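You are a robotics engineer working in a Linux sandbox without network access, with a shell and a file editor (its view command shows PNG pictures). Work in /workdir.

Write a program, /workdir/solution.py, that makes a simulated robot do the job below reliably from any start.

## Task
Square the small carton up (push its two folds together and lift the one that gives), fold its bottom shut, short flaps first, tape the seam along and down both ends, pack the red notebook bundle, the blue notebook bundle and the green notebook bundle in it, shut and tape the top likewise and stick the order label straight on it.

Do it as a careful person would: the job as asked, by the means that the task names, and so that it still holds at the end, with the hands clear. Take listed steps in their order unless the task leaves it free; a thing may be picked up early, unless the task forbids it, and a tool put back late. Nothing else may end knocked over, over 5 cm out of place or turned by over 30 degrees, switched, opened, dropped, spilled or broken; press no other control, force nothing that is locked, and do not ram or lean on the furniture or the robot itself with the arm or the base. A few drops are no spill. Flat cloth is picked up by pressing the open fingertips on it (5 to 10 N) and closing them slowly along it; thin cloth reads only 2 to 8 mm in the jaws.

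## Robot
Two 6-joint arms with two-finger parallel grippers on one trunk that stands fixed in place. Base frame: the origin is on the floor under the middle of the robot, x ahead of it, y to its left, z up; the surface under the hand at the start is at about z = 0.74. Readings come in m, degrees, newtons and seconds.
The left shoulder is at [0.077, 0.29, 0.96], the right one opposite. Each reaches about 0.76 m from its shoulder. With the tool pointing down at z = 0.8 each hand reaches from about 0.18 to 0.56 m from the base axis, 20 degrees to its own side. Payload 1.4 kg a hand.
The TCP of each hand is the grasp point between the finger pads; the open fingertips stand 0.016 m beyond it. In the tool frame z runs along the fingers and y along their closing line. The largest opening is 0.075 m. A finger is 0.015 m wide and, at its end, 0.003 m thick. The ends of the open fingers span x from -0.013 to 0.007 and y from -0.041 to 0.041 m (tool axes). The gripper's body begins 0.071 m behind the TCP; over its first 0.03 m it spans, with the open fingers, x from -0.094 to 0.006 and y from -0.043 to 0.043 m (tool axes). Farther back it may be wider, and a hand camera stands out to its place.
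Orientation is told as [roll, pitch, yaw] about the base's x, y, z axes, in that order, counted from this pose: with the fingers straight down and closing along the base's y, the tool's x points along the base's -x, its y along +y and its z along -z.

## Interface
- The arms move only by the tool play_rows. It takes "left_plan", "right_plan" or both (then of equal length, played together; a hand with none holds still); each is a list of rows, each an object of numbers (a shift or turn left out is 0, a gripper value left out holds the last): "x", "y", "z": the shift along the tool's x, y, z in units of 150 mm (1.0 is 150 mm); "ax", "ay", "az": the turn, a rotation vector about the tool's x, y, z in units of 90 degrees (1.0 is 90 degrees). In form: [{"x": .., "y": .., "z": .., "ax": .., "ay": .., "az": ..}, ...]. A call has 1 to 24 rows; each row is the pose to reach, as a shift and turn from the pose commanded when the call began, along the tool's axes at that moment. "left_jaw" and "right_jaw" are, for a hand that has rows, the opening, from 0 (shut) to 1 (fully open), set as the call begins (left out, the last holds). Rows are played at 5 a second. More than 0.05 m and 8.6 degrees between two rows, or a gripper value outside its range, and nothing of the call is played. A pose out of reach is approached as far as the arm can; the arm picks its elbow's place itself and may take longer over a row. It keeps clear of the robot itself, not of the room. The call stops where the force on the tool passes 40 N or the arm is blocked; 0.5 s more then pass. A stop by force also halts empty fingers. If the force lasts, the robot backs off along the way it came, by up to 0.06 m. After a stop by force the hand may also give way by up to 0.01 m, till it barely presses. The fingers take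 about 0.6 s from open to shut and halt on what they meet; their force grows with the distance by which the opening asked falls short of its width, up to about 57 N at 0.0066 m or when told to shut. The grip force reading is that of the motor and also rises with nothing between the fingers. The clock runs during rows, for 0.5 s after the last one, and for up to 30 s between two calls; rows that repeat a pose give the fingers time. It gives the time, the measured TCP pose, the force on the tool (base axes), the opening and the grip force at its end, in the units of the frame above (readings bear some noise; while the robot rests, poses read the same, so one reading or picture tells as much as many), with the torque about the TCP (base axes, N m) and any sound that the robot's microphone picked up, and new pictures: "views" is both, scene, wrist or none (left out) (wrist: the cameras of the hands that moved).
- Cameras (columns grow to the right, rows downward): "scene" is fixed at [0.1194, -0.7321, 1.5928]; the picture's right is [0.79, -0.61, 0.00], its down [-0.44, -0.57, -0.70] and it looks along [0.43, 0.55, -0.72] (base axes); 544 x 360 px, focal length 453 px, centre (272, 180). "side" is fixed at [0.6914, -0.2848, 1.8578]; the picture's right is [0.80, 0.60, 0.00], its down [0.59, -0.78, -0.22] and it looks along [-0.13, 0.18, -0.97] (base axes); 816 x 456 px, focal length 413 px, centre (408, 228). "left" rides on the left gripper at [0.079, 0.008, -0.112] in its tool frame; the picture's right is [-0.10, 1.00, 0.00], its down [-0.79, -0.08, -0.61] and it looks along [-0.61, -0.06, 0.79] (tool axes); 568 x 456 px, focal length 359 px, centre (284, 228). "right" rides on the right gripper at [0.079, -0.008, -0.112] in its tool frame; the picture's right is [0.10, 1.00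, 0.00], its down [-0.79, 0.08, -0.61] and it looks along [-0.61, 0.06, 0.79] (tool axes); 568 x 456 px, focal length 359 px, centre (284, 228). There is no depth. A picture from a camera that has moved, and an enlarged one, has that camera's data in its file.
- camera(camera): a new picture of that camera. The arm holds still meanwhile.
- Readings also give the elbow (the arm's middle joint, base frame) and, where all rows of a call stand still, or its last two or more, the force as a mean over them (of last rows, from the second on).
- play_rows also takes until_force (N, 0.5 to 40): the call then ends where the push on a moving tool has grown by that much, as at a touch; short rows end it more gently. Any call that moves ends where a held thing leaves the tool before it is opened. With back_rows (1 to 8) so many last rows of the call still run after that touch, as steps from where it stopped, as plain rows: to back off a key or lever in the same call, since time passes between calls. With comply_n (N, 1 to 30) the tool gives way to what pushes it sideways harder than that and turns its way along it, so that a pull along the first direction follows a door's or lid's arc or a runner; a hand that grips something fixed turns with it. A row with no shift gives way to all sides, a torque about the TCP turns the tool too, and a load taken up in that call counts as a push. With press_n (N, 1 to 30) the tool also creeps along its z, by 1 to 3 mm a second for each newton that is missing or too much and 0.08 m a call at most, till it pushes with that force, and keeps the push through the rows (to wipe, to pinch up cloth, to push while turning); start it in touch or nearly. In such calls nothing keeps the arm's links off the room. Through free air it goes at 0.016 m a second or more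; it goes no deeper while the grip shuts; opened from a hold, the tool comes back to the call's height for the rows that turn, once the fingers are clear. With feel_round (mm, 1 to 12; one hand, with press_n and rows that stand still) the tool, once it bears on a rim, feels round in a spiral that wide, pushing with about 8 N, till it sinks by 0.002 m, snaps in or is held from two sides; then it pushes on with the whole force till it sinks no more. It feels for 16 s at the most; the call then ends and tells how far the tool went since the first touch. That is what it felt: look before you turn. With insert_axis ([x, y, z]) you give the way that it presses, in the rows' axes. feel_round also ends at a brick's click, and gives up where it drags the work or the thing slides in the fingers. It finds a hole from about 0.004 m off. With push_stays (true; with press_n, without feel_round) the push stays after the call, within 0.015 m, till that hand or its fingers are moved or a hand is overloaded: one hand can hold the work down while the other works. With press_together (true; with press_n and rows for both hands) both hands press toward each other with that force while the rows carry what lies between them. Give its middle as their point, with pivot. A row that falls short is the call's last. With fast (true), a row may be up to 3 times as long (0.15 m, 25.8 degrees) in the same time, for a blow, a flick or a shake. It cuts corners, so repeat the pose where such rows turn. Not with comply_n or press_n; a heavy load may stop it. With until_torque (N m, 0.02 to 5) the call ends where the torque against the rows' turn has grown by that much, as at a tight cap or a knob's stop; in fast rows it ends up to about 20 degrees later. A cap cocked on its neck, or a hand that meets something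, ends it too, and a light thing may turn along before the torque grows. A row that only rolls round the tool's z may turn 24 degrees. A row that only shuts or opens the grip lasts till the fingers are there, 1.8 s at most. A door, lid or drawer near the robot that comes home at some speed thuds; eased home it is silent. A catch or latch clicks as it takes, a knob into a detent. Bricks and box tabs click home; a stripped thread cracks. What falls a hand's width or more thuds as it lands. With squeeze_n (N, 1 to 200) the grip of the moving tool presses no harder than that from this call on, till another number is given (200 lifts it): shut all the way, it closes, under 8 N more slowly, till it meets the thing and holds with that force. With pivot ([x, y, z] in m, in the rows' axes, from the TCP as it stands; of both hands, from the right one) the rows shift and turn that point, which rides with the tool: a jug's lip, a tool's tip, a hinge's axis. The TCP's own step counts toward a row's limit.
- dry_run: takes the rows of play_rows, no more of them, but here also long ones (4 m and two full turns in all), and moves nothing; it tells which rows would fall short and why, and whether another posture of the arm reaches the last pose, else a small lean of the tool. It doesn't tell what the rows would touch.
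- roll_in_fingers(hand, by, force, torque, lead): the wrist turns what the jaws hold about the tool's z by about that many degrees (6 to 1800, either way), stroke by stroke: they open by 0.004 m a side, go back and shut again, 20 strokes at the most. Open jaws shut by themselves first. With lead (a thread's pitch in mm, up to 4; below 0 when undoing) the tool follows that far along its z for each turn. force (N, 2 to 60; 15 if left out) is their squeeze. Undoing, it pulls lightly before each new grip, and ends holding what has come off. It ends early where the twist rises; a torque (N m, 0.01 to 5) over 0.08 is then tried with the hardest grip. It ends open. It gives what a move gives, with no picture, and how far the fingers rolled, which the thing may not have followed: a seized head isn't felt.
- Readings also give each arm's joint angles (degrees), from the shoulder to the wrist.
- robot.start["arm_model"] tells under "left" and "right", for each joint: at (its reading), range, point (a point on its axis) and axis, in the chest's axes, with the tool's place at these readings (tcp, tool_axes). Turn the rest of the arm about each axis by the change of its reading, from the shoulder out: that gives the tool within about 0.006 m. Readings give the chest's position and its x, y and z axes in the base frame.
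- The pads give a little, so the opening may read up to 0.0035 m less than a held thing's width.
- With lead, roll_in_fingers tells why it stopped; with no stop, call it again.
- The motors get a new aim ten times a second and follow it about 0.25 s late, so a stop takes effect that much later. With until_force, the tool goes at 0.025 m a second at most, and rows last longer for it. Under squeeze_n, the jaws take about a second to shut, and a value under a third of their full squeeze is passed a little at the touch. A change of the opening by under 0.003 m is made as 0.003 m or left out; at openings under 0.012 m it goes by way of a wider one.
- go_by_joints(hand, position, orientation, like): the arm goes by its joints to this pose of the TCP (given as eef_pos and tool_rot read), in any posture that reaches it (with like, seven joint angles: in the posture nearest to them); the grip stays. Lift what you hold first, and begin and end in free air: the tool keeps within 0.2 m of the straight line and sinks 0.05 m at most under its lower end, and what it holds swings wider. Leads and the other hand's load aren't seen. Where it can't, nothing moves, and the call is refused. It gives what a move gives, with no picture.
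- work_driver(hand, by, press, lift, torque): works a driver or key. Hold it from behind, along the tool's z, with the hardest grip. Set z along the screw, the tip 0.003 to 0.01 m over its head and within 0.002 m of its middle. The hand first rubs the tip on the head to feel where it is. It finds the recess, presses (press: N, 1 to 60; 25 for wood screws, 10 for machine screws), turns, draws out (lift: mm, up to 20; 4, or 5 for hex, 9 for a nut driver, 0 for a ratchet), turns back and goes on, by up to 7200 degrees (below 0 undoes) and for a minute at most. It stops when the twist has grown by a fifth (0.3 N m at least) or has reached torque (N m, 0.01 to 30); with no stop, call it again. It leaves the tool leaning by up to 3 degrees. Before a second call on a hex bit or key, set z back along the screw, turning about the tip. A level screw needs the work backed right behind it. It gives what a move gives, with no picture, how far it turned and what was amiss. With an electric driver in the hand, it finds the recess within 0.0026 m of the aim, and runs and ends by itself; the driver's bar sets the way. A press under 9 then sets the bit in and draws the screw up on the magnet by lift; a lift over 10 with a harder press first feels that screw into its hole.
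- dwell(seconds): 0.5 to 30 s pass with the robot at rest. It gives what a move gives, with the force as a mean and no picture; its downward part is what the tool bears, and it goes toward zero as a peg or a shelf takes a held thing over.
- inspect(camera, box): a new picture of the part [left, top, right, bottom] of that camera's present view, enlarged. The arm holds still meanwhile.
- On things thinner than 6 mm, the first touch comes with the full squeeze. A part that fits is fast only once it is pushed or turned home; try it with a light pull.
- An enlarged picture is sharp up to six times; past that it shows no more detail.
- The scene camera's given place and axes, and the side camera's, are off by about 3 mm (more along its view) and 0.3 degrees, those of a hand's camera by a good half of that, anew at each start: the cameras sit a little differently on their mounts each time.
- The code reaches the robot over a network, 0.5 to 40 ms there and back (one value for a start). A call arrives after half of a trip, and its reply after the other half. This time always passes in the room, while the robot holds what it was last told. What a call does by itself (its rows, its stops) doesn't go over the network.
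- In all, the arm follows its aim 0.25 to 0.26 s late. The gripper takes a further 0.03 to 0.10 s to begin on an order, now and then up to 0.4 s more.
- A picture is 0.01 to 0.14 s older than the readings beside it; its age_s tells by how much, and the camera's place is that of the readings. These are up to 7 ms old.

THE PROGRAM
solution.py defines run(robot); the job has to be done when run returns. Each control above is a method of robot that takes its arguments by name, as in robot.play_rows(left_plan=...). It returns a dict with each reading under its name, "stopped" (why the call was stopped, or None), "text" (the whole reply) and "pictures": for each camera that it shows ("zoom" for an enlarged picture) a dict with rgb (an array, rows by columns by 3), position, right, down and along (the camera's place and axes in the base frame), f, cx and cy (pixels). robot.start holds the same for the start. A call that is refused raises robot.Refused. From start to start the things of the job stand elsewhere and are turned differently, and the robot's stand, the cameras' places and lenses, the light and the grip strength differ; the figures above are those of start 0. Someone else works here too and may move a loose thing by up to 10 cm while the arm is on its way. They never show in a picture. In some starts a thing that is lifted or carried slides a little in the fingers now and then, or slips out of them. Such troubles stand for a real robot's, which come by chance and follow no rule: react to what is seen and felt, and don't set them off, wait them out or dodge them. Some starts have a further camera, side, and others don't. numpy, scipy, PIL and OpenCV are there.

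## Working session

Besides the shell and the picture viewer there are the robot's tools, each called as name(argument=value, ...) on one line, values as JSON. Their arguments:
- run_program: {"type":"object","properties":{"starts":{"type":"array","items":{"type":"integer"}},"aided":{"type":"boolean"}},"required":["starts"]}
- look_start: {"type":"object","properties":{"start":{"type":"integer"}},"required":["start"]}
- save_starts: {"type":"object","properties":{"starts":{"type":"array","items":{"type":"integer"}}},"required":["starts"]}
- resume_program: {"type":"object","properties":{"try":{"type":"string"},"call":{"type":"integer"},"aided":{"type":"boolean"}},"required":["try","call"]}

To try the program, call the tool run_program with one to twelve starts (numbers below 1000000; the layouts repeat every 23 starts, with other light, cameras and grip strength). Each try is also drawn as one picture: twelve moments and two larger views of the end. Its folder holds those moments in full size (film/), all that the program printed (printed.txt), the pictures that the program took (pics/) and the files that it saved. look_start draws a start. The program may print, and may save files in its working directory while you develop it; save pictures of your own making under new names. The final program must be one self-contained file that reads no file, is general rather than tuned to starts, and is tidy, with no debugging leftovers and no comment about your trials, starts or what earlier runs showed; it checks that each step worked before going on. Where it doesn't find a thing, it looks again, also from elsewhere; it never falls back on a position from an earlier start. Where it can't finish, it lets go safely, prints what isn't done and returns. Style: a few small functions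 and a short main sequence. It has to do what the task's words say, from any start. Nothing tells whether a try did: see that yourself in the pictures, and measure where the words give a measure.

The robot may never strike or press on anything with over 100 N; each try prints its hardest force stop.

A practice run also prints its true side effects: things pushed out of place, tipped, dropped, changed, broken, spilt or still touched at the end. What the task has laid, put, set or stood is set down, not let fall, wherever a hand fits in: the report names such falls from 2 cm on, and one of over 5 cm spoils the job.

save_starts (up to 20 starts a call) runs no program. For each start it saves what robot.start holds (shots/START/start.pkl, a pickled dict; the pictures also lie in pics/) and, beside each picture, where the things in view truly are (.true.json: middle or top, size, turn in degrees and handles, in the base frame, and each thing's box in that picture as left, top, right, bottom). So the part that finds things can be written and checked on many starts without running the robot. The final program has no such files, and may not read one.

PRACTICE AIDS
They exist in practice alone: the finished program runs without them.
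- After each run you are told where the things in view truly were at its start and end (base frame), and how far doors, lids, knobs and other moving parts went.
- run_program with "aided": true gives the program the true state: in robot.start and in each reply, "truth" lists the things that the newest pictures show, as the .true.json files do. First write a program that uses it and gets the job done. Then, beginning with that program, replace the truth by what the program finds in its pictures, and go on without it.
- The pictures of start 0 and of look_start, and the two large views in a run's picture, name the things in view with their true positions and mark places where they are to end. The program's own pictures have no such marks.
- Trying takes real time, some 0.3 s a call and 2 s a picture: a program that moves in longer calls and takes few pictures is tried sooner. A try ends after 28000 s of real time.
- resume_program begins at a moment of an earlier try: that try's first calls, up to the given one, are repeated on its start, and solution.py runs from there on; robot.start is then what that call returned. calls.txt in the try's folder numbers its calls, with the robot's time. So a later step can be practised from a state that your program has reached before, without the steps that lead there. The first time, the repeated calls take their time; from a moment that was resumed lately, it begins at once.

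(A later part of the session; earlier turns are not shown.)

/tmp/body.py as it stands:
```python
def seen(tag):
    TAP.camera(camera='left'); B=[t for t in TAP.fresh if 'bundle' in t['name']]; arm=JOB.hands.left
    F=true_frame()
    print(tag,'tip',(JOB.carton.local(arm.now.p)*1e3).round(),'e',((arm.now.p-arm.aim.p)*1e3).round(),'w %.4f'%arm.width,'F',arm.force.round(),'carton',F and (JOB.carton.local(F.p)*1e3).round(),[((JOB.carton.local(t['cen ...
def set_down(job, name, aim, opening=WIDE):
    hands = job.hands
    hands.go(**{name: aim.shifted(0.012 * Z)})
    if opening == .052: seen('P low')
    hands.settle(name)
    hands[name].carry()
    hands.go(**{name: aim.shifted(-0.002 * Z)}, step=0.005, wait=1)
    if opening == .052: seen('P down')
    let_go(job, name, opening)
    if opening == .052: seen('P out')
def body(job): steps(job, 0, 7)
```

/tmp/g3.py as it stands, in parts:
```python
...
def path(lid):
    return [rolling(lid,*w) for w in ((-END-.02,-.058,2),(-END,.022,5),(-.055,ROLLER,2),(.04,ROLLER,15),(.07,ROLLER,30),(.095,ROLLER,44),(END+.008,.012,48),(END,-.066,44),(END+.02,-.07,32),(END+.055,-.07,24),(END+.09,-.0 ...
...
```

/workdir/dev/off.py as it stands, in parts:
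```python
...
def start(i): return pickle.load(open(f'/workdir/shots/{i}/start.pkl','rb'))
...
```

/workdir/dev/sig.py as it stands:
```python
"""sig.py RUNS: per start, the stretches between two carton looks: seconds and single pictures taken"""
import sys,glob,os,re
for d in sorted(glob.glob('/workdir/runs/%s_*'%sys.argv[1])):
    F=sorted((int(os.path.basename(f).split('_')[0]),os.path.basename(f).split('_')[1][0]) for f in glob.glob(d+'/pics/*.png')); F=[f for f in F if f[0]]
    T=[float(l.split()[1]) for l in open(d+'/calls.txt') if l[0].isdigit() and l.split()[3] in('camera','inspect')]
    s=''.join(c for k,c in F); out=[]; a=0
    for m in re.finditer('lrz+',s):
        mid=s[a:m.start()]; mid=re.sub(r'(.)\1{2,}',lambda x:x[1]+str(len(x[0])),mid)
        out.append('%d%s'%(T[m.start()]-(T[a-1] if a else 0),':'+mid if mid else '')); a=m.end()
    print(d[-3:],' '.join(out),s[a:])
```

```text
truly, parts that move: small carton left bottom flap turns from 90 (shut) to 0 (open) degrees: 0 at the start, 0 to 118.4 on the way, 89.7 at the end; small carton front bottom flap turns from 90 (shut) to 0 (open) degrees: 0 at the start, 0 to 90.3 on the way, 90 at the end; small carton back bottom flap turns from 90 (shut) to 0 (open) degrees: 0 at the start, 0 to 90.3 on the way, 90 at the end; small carton left wall turns from 90 (shut) to 0 (open) degrees: 2 at the start, 2 to 135 on the way, 88.4 at the end; small carton right bottom flap turns from 90 (shut) to 0 (open) degrees: -0 at the start, -0 to 117.3 on the way, 89.7 at the end; small carton back wall turns from 90 (shut) to 0 (open) degrees: 178 at the start, 45 to 178 on the way, 91.6 at the end; small carton right wall turns from 90 (shut) to 0 (open) degrees: 2 at the start, 2 to 135 on the way, 88.4 at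 the end; small carton left top flap turns from 90 (shut) to 0 (open) degrees: 0 at the start, -0.2 to 95.5 on the way, 89.8 at the end
The carton is packed, taped and labelled.

start 434: the program ran to its end; ended at 1081 s after 702 calls; force stops 0; side effects: none; picture: runs/110_start434/film.png
truly, at the start (base frame, m): small carton middle [0.485, -0.095, 0.742], turned -90.0 degrees; notebook bundle middle [0.404, 0.153, 0.786], turned 47.0 degrees; small carton inside top [0.435, -0.095, 0.823], turned -90.0 degrees; notebook bundle middle [0.385, 0.306, 0.786], turned -21.0 degrees; notebook bundle middle [0.503, 0.339, 0.786], turned 178.0 degrees; order label middle [0.64, 0.15, 0.815], turned -90.0 degrees; small carton left bottom flap middle [0.393, -0.065, 0.748], turned to 0.0 degrees (shut 90.0, open 0.0); small carton front bottom flap middle [0.389, -0.095, 0.742], turned to 0.0 degrees (shut 90.0, open 0.0); small carton left wall middle [0.485, -0.065, 0.748], turned to 2.0 degrees (shut 90.0, open 0.0); small carton back bottom flap middle [0.389, -0.255, 0.751], turned to 0.0 degrees (shut 90.0, open 0.0); small carton right bottom flap middle [0.393, -0.285, 0.745], turned to -0.0 degrees (shut 90.0, open 0.0); small carton back wall middle [0.485, -0.255, 0.751], turned to 178.0 degrees (shut 90.0, open 0.0); small carton left top flap middle [0.577, -0.065, 0.748], turned to 0.0 degrees (shut 90.0, open 0.0); small carton front top flap middle [0.581, -0.095, 0.742], turned to 0.0 degrees (shut 90.0, open 0.0); small carton right wall middle [0.485, -0.285, 0.745], turned to 2.0 degrees (shut 90.0, open 0.0); small carton back top flap middle [0.581, -0.255, 0.751], turned to 0.0 degrees (shut 90.0, open 0.0)
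truly, at the end (base frame, m): small carton middle [0.488, -0.226, 0.797], turned -79.0 degrees; notebook bundle middle [0.416, -0.295, 0.793], turned 99.0 degrees; small carton inside top [0.408, -0.242, 0.748], turned -79.0 degrees; notebook bundle middle [0.401, -0.242, 0.79], turned -79.0 degrees; notebook bundle middle [0.395, -0.191, 0.793], turned 99.0 degrees; order label middle [0.433, -0.236, 0.855], turned -170.0 degrees; small carton right top flap middle [0.421, -0.314, 0.849], turned to 89.9 degrees (shut 90.0, open 0.0); small carton back top flap middle [0.368, -0.254, 0.853], turned to 90.2 degrees (shut 90.0, open 0.0); small carton right wall middle [0.43, -0.354, 0.797], turned to 88.4 degrees (shut 90.0, open 0.0); small carton back wall middle [0.329, -0.262, 0.797], turned to 91.6 degrees (shut 90.0, open 0.0); small carton front top flap middle [0.448, -0.234, 0.853], turned to 90.2 degrees (shut 90.0, open 0.0); small carton left top flap middle [0.395, -0.174, 0.849], turned to 89.9 degrees (shut 90.0, open 0.0); red tape gun middle [0.518, -0.515, 0.769], turned 10.0 degrees; small carton back bottom flap middle [0.368, -0.254, 0.742], turned to 90.0 degrees (shut 90.0, open 0.0); small carton front bottom flap middle [0.448, -0.234, 0.742], turned to 90.0 degrees (shut 90.0, open 0.0); small carton left wall middle [0.386, -0.135, 0.797], turned to 88.4 degrees (shut 90.0, open 0.0)
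truly, parts that move: small carton left bottom flap turns from 90 (shut) to 0 (open) degrees: 0 at the start, 0 to 114 on the way, 89.7 at the end; small carton front bottom flap turns from 90 (shut) to 0 (open) degrees: 0 at the start, -0.1 to 90.3 on the way, 90 at the end; small carton left wall turns from 90 (shut) to 0 (open) degrees: 2 at the start, 2 to 135 on the way, 88.4 at the end; small carton back bottom flap turns from 90 (shut) to 0 (open) degrees: 0 at the start, 0 to 90.3 on the way, 90 at the end; small carton right bottom flap turns from 90 (shut) to 0 (open) degrees: -0 at the start, -0 to 116.8 on the way, 89.7 at the end; small carton back wall turns from 90 (shut) to 0 (open) degrees: 178 at the start, 45 to 178 on the way, 91.6 at the end; small carton left top flap turns from 90 (shut) to 0 (open) degrees: 0 at the start, 0 to 95.5 on the way, 89.9 at the end; small carton front top flap turns from 90 (shut) to 0 (open) degrees: 0 at the start, -0.6 to 90.3 on the way, 90.2 at the end
The carton is packed, taped and labelled.

start 498: the program ran to its end; ended at 1083 s after 724 calls; force stops 0; side effects: none; picture: runs/110_start498/film.png
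truly, at the start (base frame, m): small carton middle [0.435, -0.195, 0.742], turned -90.0 degrees; notebook bundle middle [0.399, -0.031, 0.786], turned 77.0 degrees; small carton inside top [0.385, -0.195, 0.823], turned -90.0 degrees; notebook bundle middle [0.405, 0.082, 0.786], turned -90.0 degrees; notebook bundle middle [0.377, 0.184, 0.786], turned 104.0 degrees; order label middle [0.59, 0.05, 0.815], turned -90.0 degrees; small carton left bottom flap middle [0.343, -0.165, 0.748], turned to 0.0 degrees (shut 90.0, open 0.0); small carton front bottom flap middle [0.339, -0.195, 0.742], turned to 0.0 degrees (shut 90.0, open 0.0); small carton left wall middle [0.435, -0.165, 0.748], turned to 2.0 degrees (shut 90.0, open 0.0); small carton back bottom flap middle [0.339, -0.355, 0.751], turned to 0.0 degrees (shut 90.0, open 0.0); small carton left top flap middle [0.527, -0.165, 0.748], turned to 0.0 degrees (shut 90.0, open 0.0); small carton front top flap middle [0.531, -0.195, 0.742], turned to 0.0 degrees (shut 90.0, open 0.0); small carton back wall middle [0.435, -0.355, 0.751], turned to 178.0 degrees (shut 90.0, open 0.0); small carton right bottom flap middle [0.342, -0.385, 0.745], turned to -0.0 degrees (shut 90.0, open 0.0); small carton right wall middle [0.435, -0.385, 0.745], turned to 2.0 degrees (shut 90.0, open 0.0); small carton back top flap middle [0.531, -0.355, 0.751], turned to 0.0 degrees (shut 90.0, open 0.0)
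truly, at the end (base frame, m): small carton middle [0.494, -0.219, 0.797], turned -78.0 degrees; notebook bundle middle [0.421, -0.289, 0.793], turned 101.0 degrees; small carton inside top [0.414, -0.237, 0.748], turned -78.0 degrees; notebook bundle middle [0.408, -0.237, 0.79], turned -77.0 degrees; notebook bundle middle [0.397, -0.184, 0.793], turned 101.0 degrees; order label middle [0.442, -0.229, 0.855], turned -169.0 degrees; small carton right top flap middle [0.429, -0.309, 0.849], turned to 89.8 degrees (shut 90.0, open 0.0); small carton back top flap middle [0.375, -0.249, 0.853], turned to 90.1 degrees (shut 90.0, open 0.0); small carton right wall middle [0.438, -0.348, 0.797], turned to 88.4 degrees (shut 90.0, open 0.0); small carton back wall middle [0.335, -0.258, 0.797], turned to 91.6 degrees (shut 90.0, open 0.0); small carton front top flap middle [0.454, -0.228, 0.853], turned to 90.1 degrees (shut 90.0, open 0.0); small carton left top flap middle [0.401, -0.169, 0.849], turned to 89.8 degrees (shut 90.0, open 0.0); red tape gun middle [0.461, -0.614, 0.769], turned 11.0 degrees; small carton back bottom flap middle [0.375, -0.249, 0.742], turned to 90.0 degrees (shut 90.0, open 0.0); parts bin middle [0.22, 0.59, 1.093], turned 0.0 degrees; small carton front bottom flap middle [0.454, -0.228, 0.742], turned to 90.0 degrees (shut 90.0, open 0.0)
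truly, parts that move: small carton left bottom flap turns from 90 (shut) to 0 (open) degrees: 0 at the start, 0 to 114.8 on the way, 89.7 at the end; small carton front bottom flap turns from 90 (shut) to 0 (open) degrees: 0 at the start, 0 to 90.3 on the way, 90 at the end; small carton left wall turns from 90 (shut) to 0 (open) degrees: 2 at the start, 2 to 135 on the way, 88.4 at the end; small carton back bottom flap turns from 90 (shut) to 0 (open) degrees: 0 at the start, 0 to 90.3 on the way, 90 at the end; small carton left top flap turns from 90 (shut) to 0 (open) degrees: 0 at the start, 0 to 95.5 on the way, 89.8 at the end; small carton front top flap turns from 90 (shut) to 0 (open) degrees: 0 at the start, 0 to 90.3 on the way, 90.1 at the end; small carton back wall turns from 90 (shut) to 0 (open) degrees: 178 at the start, 45 to 178 on the way, 91.6 at the end; small carton right bottom flap turns from 90 (shut) to 0 (open) degrees: -0 at the start, -0.1 to 115.6 on the way, 89.7 at the end
The carton is packed, taped and labelled.
```

```bash
cd /workdir && cmp solution.py dev/final_109.py && echo same && python3 dev/sig.py 110
```

```text
same
424 133:r10zzl14rrllr3 19 4:r 41 26 26 54 23 110:rlrlr 25 29:lr 29 26 140:l11 57 25 134:rlrlr3 29 84:lrl3 rrr
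425 127:r10zzl14rllr3 20 4:r 41 26 25 55 23 111:rlrlr 26 27:lr 28 26 120:l9 56 24 111:rlrlr 26 86:lrl3 rrr
426 132:r10zzl14rrl4 22 28:r3 41 30 27 57 26 112:rlrlr 27 30:lr 27 26 119:l9 55 28 111:rlrlr 28 86:lrl3 rrr
427 157:r10zzl15rrl6 24 28:r3 41 21 26 25 56 24 110:rlrlr 27 27:lr 28 24 114:l9 55 23 106:rlrlr 27 85:lrl3 rrr
428 134:r10zzl14rrllr3 24 4:r 40 28 26 57 25 134:rlrlr3 22 30:lr 27 27 120:l9 59 23 110:rlrlr 27 21 20 88:lrl3 rrr
430 108:r10zzl14r3ll 21 25:r3 41 29 24 53 21 109:rlrlr 26 28:lr 25 28 109:l9 57 25 110:rlrlr 27 85:lrl3 rrr
431 128:r10zzl14rrl4 22 26:r3 40 27 25 52 24 108:rlrlr 26 28:lr 23 27 120:l9 52 27 112:rlrlr 28 89:lrl3 rrr
432 132:r10zzl14rrllr3 19 4:r 41 28 25 55 25 113:rlrlr 27 28:lr 27 28 132:l11 54 23 111:rlrlr 27 84:lrl3 rrr
433 139:r10zzl14r3llr3 23 19 4:r 41 26 24 55 23 111:rlrlr 27 30:lr 29 27 127:l9 53 27 106:rlrlr 26 87:lrl3 rrr
434 128:r10zzl14rllr3 21 4:r 42 30 26 55 24 109:rlrlr 24 29:lr 26 28 124:l9 56 25 109:rlrlr 29 86:lrl3 rrr
498 125:r10zzl14rl4 20 27:r3 40 30 25 56 24 114:rlrlr 25 29:lr 24 25 122:l11 56 25 110:rlrlr 27 83:lrl3 rrr
```

```bash
cd /workdir && python3 dev/ends.py 110 /tmp/a.png 0 6 && python3 dev/ends.py 110 /tmp/b.png 6 11; ls -la /tmp/a.png /tmp/b.png; cat dev/ends.py; cat dev/sig.py
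```

```text
-rw-r--r-- 1 agent agent 2603577 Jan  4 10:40 /tmp/a.png
-rw-r--r-- 1 agent agent 2213840 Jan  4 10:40 /tmp/b.png
"""ends.py RUN out.png [first last]: both ends of both seams and the label, for each start"""
import sys,glob,os,re,json
from PIL import Image,ImageDraw
D=sorted(glob.glob('/workdir/runs/%s_*'%sys.argv[1]))
if len(sys.argv)>3: D=D[int(sys.argv[3]):int(sys.argv[4])]
w,h=290,215
M=Image.new('RGB',(5*w,h*len(D)))
for r,d in enumerate(D):
    F=sorted((int(os.path.basename(f).split('_')[0]),f) for f in glob.glob(d+'/pics/*.png')); F=[f for k,f in F if k]
    s=''.join(os.path.basename(f).split('_')[1][0] for f in F)
    J=[json.load(open(f[:-4]+'.json')) if os.path.exists(f[:-4]+'.json') else None for f in F]
    hits=[m.end()-2 for m in re.finditer(r'zlr(?!z)',s)]
    hits=[i for i in hits if i>len(F)*.4]
    last=[m.start() for m in re.finditer(r'lrz',s)][-1]
    pick=[hits[0],hits[0]+1,hits[-1],hits[-1]+1,last+1] if hits else [last,last+1]
    for c,i in enumerate(pick):
        im=Image.open(F[i]).convert('RGB').crop((114,60,454,312) if c<4 else (114,80,454,332)).resize((w,h),Image.LANCZOS)
        ImageDraw.Draw(im).text((3,3),d.split('start')[1]+' '+os.path.basename(F[i])[:-4],fill=(255,255,0)); M.paste(im,(c*w,r*h))
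M.save(sys.argv[2])
"""sig.py RUNS: per start, the stretches between two carton looks: seconds and single pictures taken"""
import sys,glob,os,re
for d in sorted(glob.glob('/workdir/runs/%s_*'%sys.argv[1])):
    F=sorted((int(os.path.basename(f).split('_')[0]),os.path.basename(f).split('_')[1][0]) for f in glob.glob(d+'/pics/*.png')); F=[f for f in F if f[0]]
    T=[float(l.split()[1]) for l in open(d+'/calls.txt') if l[0].isdigit() and l.split()[3] in('camera','inspect')]
    s=''.join(c for k,c in F); out=[]; a=0
    for m in re.finditer('lrz+',s):
        mid=s[a:m.start()]; mid=re.sub(r'(.)\1{2,}',lambda x:x[1]+str(len(x[0])),mid)
        out.append('%d%s'%(T[m.start()]-(T[a-1] if a else 0),':'+mid if mid else '')); a=m.end()
    print(d[-3:],' '.join(out),s[a:])
```

View /tmp/a.png

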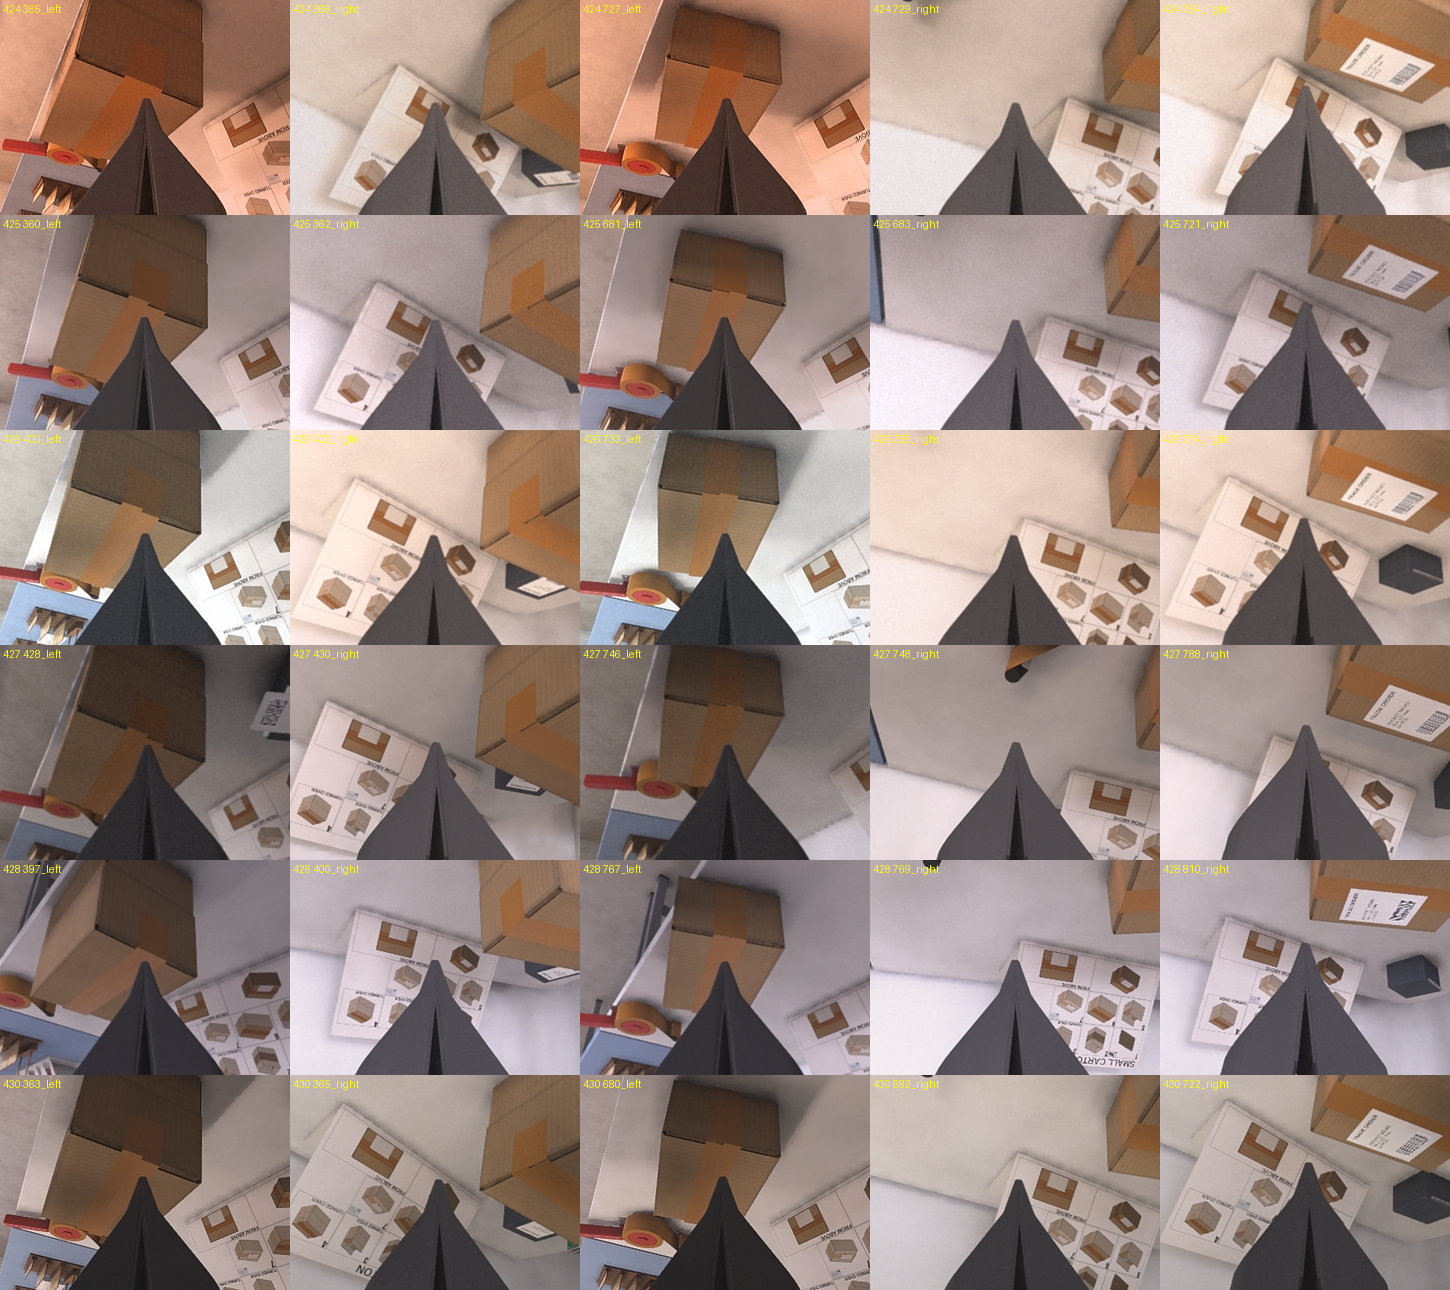

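View /tmp/b.png

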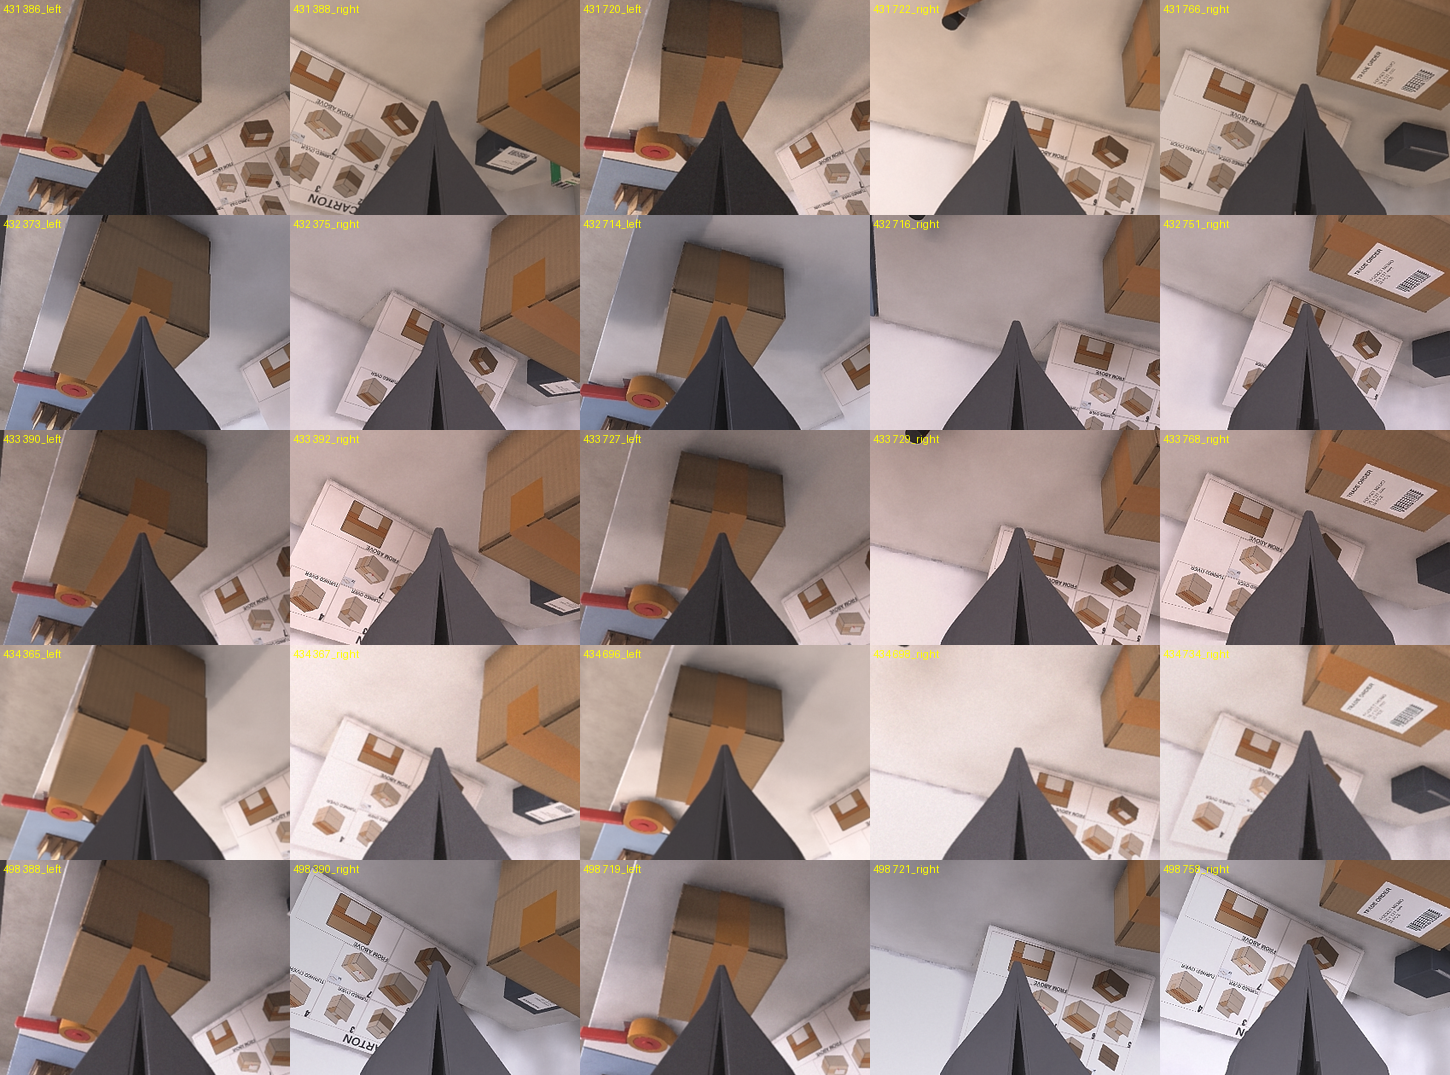

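```bash
cd /workdir && for d in runs/110_*; do echo "$d: $(tail -n 2 $d/printed.txt | tr '\n' ' ')"; done; d=$(ls -d runs/110_*433); ls $d; grep -n -i -E "stop|force" $d/calls.txt | grep -v -i until_force | head -20; head -5 $d/calls.txt
```

```text
runs/110_start424: The carton is packed, taped and labelled. 
runs/110_start425: The carton is packed, taped and labelled. 
runs/110_start426: The carton is packed, taped and labelled. 
runs/110_start427: The carton is packed, taped and labelled. 
runs/110_start428: The carton is packed, taped and labelled. 
runs/110_start430: The carton is packed, taped and labelled. 
runs/110_start431: The carton is packed, taped and labelled. 
runs/110_start432: The carton is packed, taped and labelled. 
runs/110_start433: The carton is packed, taped and labelled. 
runs/110_start434: The carton is packed, taped and labelled. 
runs/110_start498: The carton is packed, taped and labelled. 
calls.txt
film
film.png
pics
printed.txt
solution.py
1 1.9 s play_rows
2 2.6 s go_by_joints
3 5.0 s play_rows
4 5.7 s go_by_joints
5 5.7 s camera
```

```bash
cd /workdir && cat > /tmp/chk.py <<'E'
import glob,os,re
from PIL import Image,ImageDraw
def files(st):
    d=glob.glob('/workdir/runs/110_*%s'%st)[0]
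    F=sorted((int(os.path.basename(f).split('_')[0]),f) for f in glob.glob(d+'/pics/*.png')); F=[f for k,f in F if k]
    return F,''.join(os.path.basename(f).split('_')[1][0] for f in F)
rows=[]
for st in ('424','428'):
    F,s=files(st); m=re.search('rlrlrrr',s); rows.append([(st,f) for f in F[m.start():m.end()]])
F,s=files('425'); m=list(re.finditer('zrlrlrlrz',s))[-1]; rows.append([('425',f) for f in F[m.start()+1:m.start()+6]]+[('427','/workdir/runs/110_start427/pics/748_right.png'),('427','/workdir/runs/110_start427/pics/788_right.png')])
w,h=284,228
M=Image.new('RGB',(7*w,3*h))
for r,row in enumerate(rows):
    for c,(st,f) in enumerate(row):
        im=Image.open(f).convert('RGB').resize((w,h)); ImageDraw.Draw(im).text((3,3),st+' '+os.path.basename(f),fill=(255,255,0)); M.paste(im,(c*w,r*h))
M.save('/tmp/c.png')
E
python3 /tmp/chk.py; grep -n "^def " solution.py | sed -n 1,200p | grep -i -E "gun|tape|bundle"
```

```text
681:def fit_bundle(view, colour):
711:def draw_gun(view, gun):
717:def fit_gun(views, roll=0, height=GUN_HEIGHT, pitch=0, tilting=0):
733:def sight_gun(job, target, turn):
766:def find_gun(job, near):
776:def find_bundle(job, colour, near):
908:def bundle_grip(bundle, lean=10):
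912:def take_bundle(job, colour, near):
938:def move_bundle(job, colour):
954:def gun_grip(back=0.195, lean=20, turn=0, depth=0.017):
959:def tail_grips(gun):
974:def gun_stand(job):
982:def minding_gun(job):
991:def take_gun(job, aim, squeeze=200):
999:def carry_gun(job, grip, goal):
1006:def right_gun(job, aim):
1027:def drag_gun(job):
1042:def move_gun(job, goal):
1474:def bring_gun(job, lid):
1498:def gun_way(job, lid):
1509:def lay_gun_down(job, lid):
1565:def tape_first_end(job, lid):
1592:def tape_seam_and_second_end(job, lid):
1608:def tape_seen(job):
1621:def tape(job, afterward):
1643:def tape_bottom(job):
1647:def tape_top(job):
1661:def pack_bundles(job):
1673:def lower_bundle(job, along):
1686:def bundle_seen_in(job, colour, slot):
1810:def put_gun_back(job):
```

View /tmp/c.png

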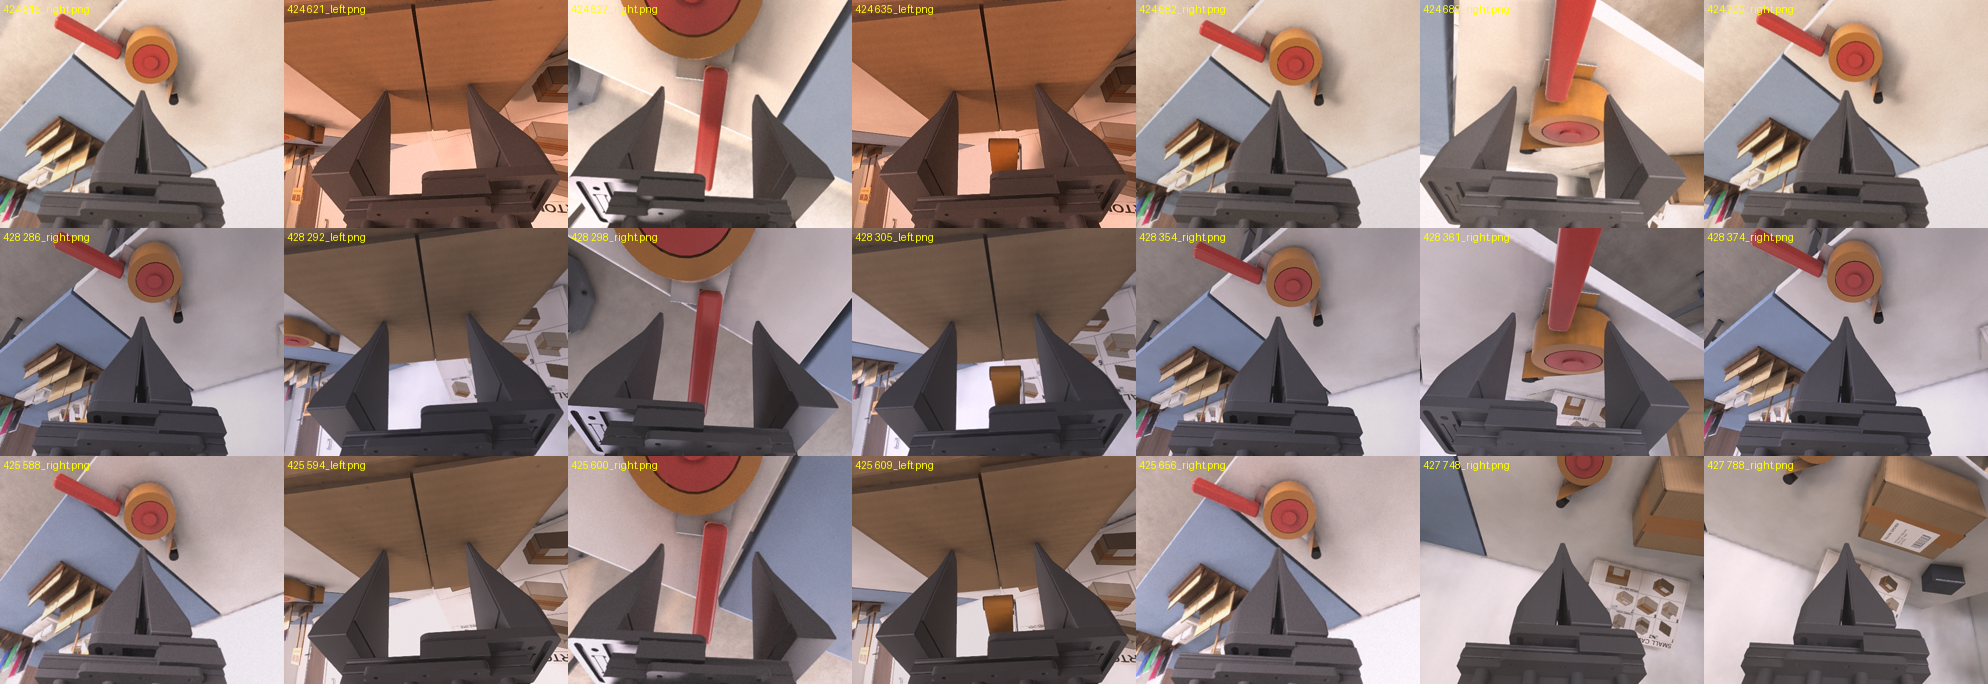

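View /workdir/runs/110_start427/pics/748_right.png

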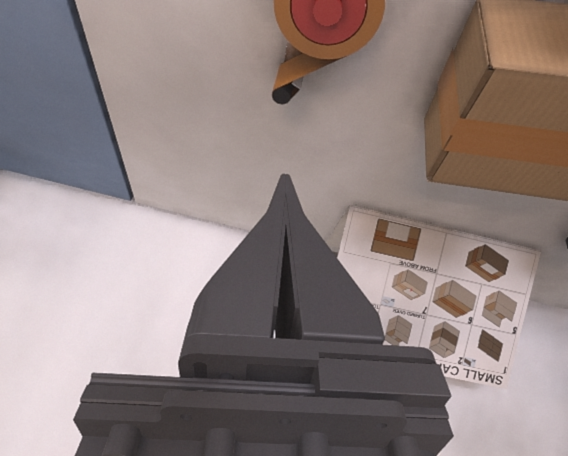

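```bash
cd /workdir && cat dev/b.py; echo ------; cat dev/body.py; echo ------; grep -n "stopped" solution.py; sed -n 905,952p solution.py; sed -n 1655,1700p solution.py
```

```text
"""b.py [run mark] < body : writes the dev solution.py and runs the kinematic stand-in (env START, V, NOFAKE)"""
import sys,glob,pickle,os,subprocess
res=None; st=os.environ.get('START','2')
if len(sys.argv)>1:
    d=glob.glob('/workdir/runs/'+sys.argv[1]+('*' if '_' not in sys.argv[1] else ''))[0]; st=d.split('start')[1]; res=d+'/state_%s.pkl'%(sys.argv[2] if len(sys.argv)>2 else 'end')
    t=pickle.load(open(res,'rb'))[0]; L=[l.split() for l in open(d+'/calls.txt') if l[0].isdigit()]
    print('resume',os.path.basename(d),[l[0] for l in L if float(l[1])<=t+.15][-1])
src=''.join(open(f).read() for f in sorted(glob.glob('/workdir/src/*.py')))
open('/workdir/solution.py','w').write(src+open('/workdir/dev/harness.py').read()+'RESUME = %r\n'%res+sys.stdin.read())
if not os.environ.get('NOFAKE'): subprocess.run(['python3','/workdir/dev/fake2.py',str(int(st)%23)])
------
def body(job): steps(job)
------
274:        """Moves through an aim or a list of aims a hand; jaws are openings. False if it was stopped."""
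319:            if reply["stopped"]:
327:        stop = re.search(r"stopped in row (\d+)", reply["text"])
    raise Failed(f"the {colour} bundle could not be held")


def bundle_grip(bundle, lean=10):
    return bundle @ Pose(np.array([-0.012, 0, -0.010]), pointing(0, -lean)) @ Pose(FINGERTIP)


def take_bundle(job, colour, near):
    """Grips a bundle across its top, the way round that suits the arm."""
    def still_there(view):
        place, sureness = fit_bundle(view, colour)
        return sureness > 0.4 and norm(place.p - bundle.p) < 0.012

    arm, bundle = job.hands.left, find_bundle(job, colour, near)
    aim = min((bundle_grip(bundle @ Pose(ZERO, rot(Z, turn))) for turn in (0, 180)),
              key=lambda aim: arm.strain(aim) + 0.02 * abs(arm.posture(aim)[5]) + 500 * max(0, arm.overhang(aim) - 0.015))
    pick(job, "left", aim, 0.07, (0.0375, 0.0495), still_there)
    arm.carry(3.5, 0.035 * Z)


def free_place(job, colour):
    """A place for a bundle that is well on the table, out of the way and easy to reach."""
    def crowding(place):
        points, reach = place.at(outline(BUNDLE)), norm((place.p - job.hands.left.points[0])[:2])
        on_top = min(place.p[0] - job.near_edge, job.left_edge - place.p[1])
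        margins = (3 * (on_top - 0.035), 0.01 - job.hands.left.overhang(bundle_grip(place)), points[:, 1].min() - WORK_ROOM + 0.02,
                   0.5 - reach, reach - 0.24, clearance(job, points, colour) - 0.015)
        return np.exp(-100 * np.array(margins)).sum()

    places = block(np.arange(0.3, 0.56, 0.015), np.arange(0.13, 0.4, 0.015), (0, -20, -45, -85))
    return min((on_table(*place, BUNDLE_HEIGHT) for place in places), key=crowding)


def move_bundle(job, colour):
    place = free_place(job, colour)
    job.hands.go(left=[job.hands.left.aim.shifted(0.12 * Z), bundle_grip(place).shifted(0.12 * Z)])
    set_down(job, "left", bundle_grip(place), 0.07)
    job.bundles[colour] = place


def make_room(job):
    """Stands the bundles clear of where the carton is made up."""
    for colour in sorted(job.bundles, key=lambda colour: -job.bundles[colour].p[1]):
        if job.bundles[colour].at(BUNDLE)[:, 1].min() < WORK_ROOM:
            despite_slips(job, colour, move_bundle)


# ---------------------------------------------------------------- handling the tape gun
    tip_over(job, Stance(SHUT, 0, lying=True), work_place(job, 0.44, -0.2), (-HALF_WIDTH, HALF_HEIGHT + FLAP), (0.126, 0, 0.144), (0, -55))
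    lay_within_reach(job)
    tip_over(job, Stance(OPEN, 90), work_place(job, 0.40, -0.16), (-HALF_HEIGHT, HALF_WIDTH), (0.093, 0, 0.097), (0, -55))
    carry_by_flaps(job, work_place(job, 0.37, -0.035, inset=0.05))


def pack_bundles(job):
    rest(job, "right")
    for colour, slot in zip(BUNDLE_COLOURS, (-0.052, 0.002, 0.056)):
        despite_slips(job, colour, partial(pack, slot=slot))
    expect_carton(job, job.carton)


def in_carton(job, along, lift):
    """The aim that holds a bundle across the carton, that far from its middle and that high over its floor."""
    return bundle_grip(job.carton @ Pose(np.array([0, along, BUNDLE_HEIGHT + 0.008 + lift])))


def lower_bundle(job, along):
    """Lowers the bundle by stages till it is just over the floor. False if it or a finger comes down on something."""
    arm = job.hands.left
    for lift in (0.11, 0.074, 0.04, 0.012):
        aim = in_carton(job, along, lift)
        job.hands.go(left=aim, step=0.015)
        job.hands.settle("left")
        if arm.now.p[2] - aim.p[2] > 0.006 and arm.force[2] > 3:
            arm.trim = np.zeros(6)
            return False
    return True


def bundle_seen_in(job, colour, slot):
    for along, lift in ((0.03, 0.17), (-0.01, 0.2)):
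        job.hands.go(left=in_carton(job, along, lift))
        view = job.eyes.take("left")
        patches = blobs(view, view.shows(BUNDLE_COLOURS[colour]), BUNDLE_HEIGHT + 0.008)
        if np.any(norm(patches - job.carton.at(slot * Y)[:2]) < 0.05):
            return True
    return False


def pack(job, colour, slot):
    """Stands a bundle across the carton, that far from its middle or a little farther from the bundle before it."""
    hands = job.hands
    hands.go(left=hands.left.aim.shifted(0.22 * Z))
    hands.swing("left", in_carton(job, 0.03, 0.215))
```

```bash
cd /workdir && cat > /tmp/chk2.py <<'E'
import glob,os,re
from PIL import Image,ImageDraw
def files(st):
    d=glob.glob('/workdir/runs/110_*%s'%st)[0]
    F=sorted((int(os.path.basename(f).split('_')[0]),f) for f in glob.glob(d+'/pics/*.png')); F=[f for k,f in F if k]
    return F,''.join(os.path.basename(f).split('_')[1][0] for f in F)
rows=[]
for st in ('424','432','498'):
    F,s=files(st); m=[m for m in re.finditer('zl{12}r',s)][-1]; L=[(st,f) for f in F[m.start()+1:m.start()+12]]; rows+= [L[:6],L[6:]]
w,h=284,228
M=Image.new('RGB',(6*w,len(rows)*h))
for r,row in enumerate(rows):
    for c,(st,f) in enumerate(row):
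        im=Image.open(f).convert('RGB').resize((w,h)); ImageDraw.Draw(im).text((3,3),st+' '+os.path.basename(f),fill=(255,255,0)); M.paste(im,(c*w,r*h))
M.save('/tmp/d.png')
E
python3 /tmp/chk2.py
```

```text
(no output)
```

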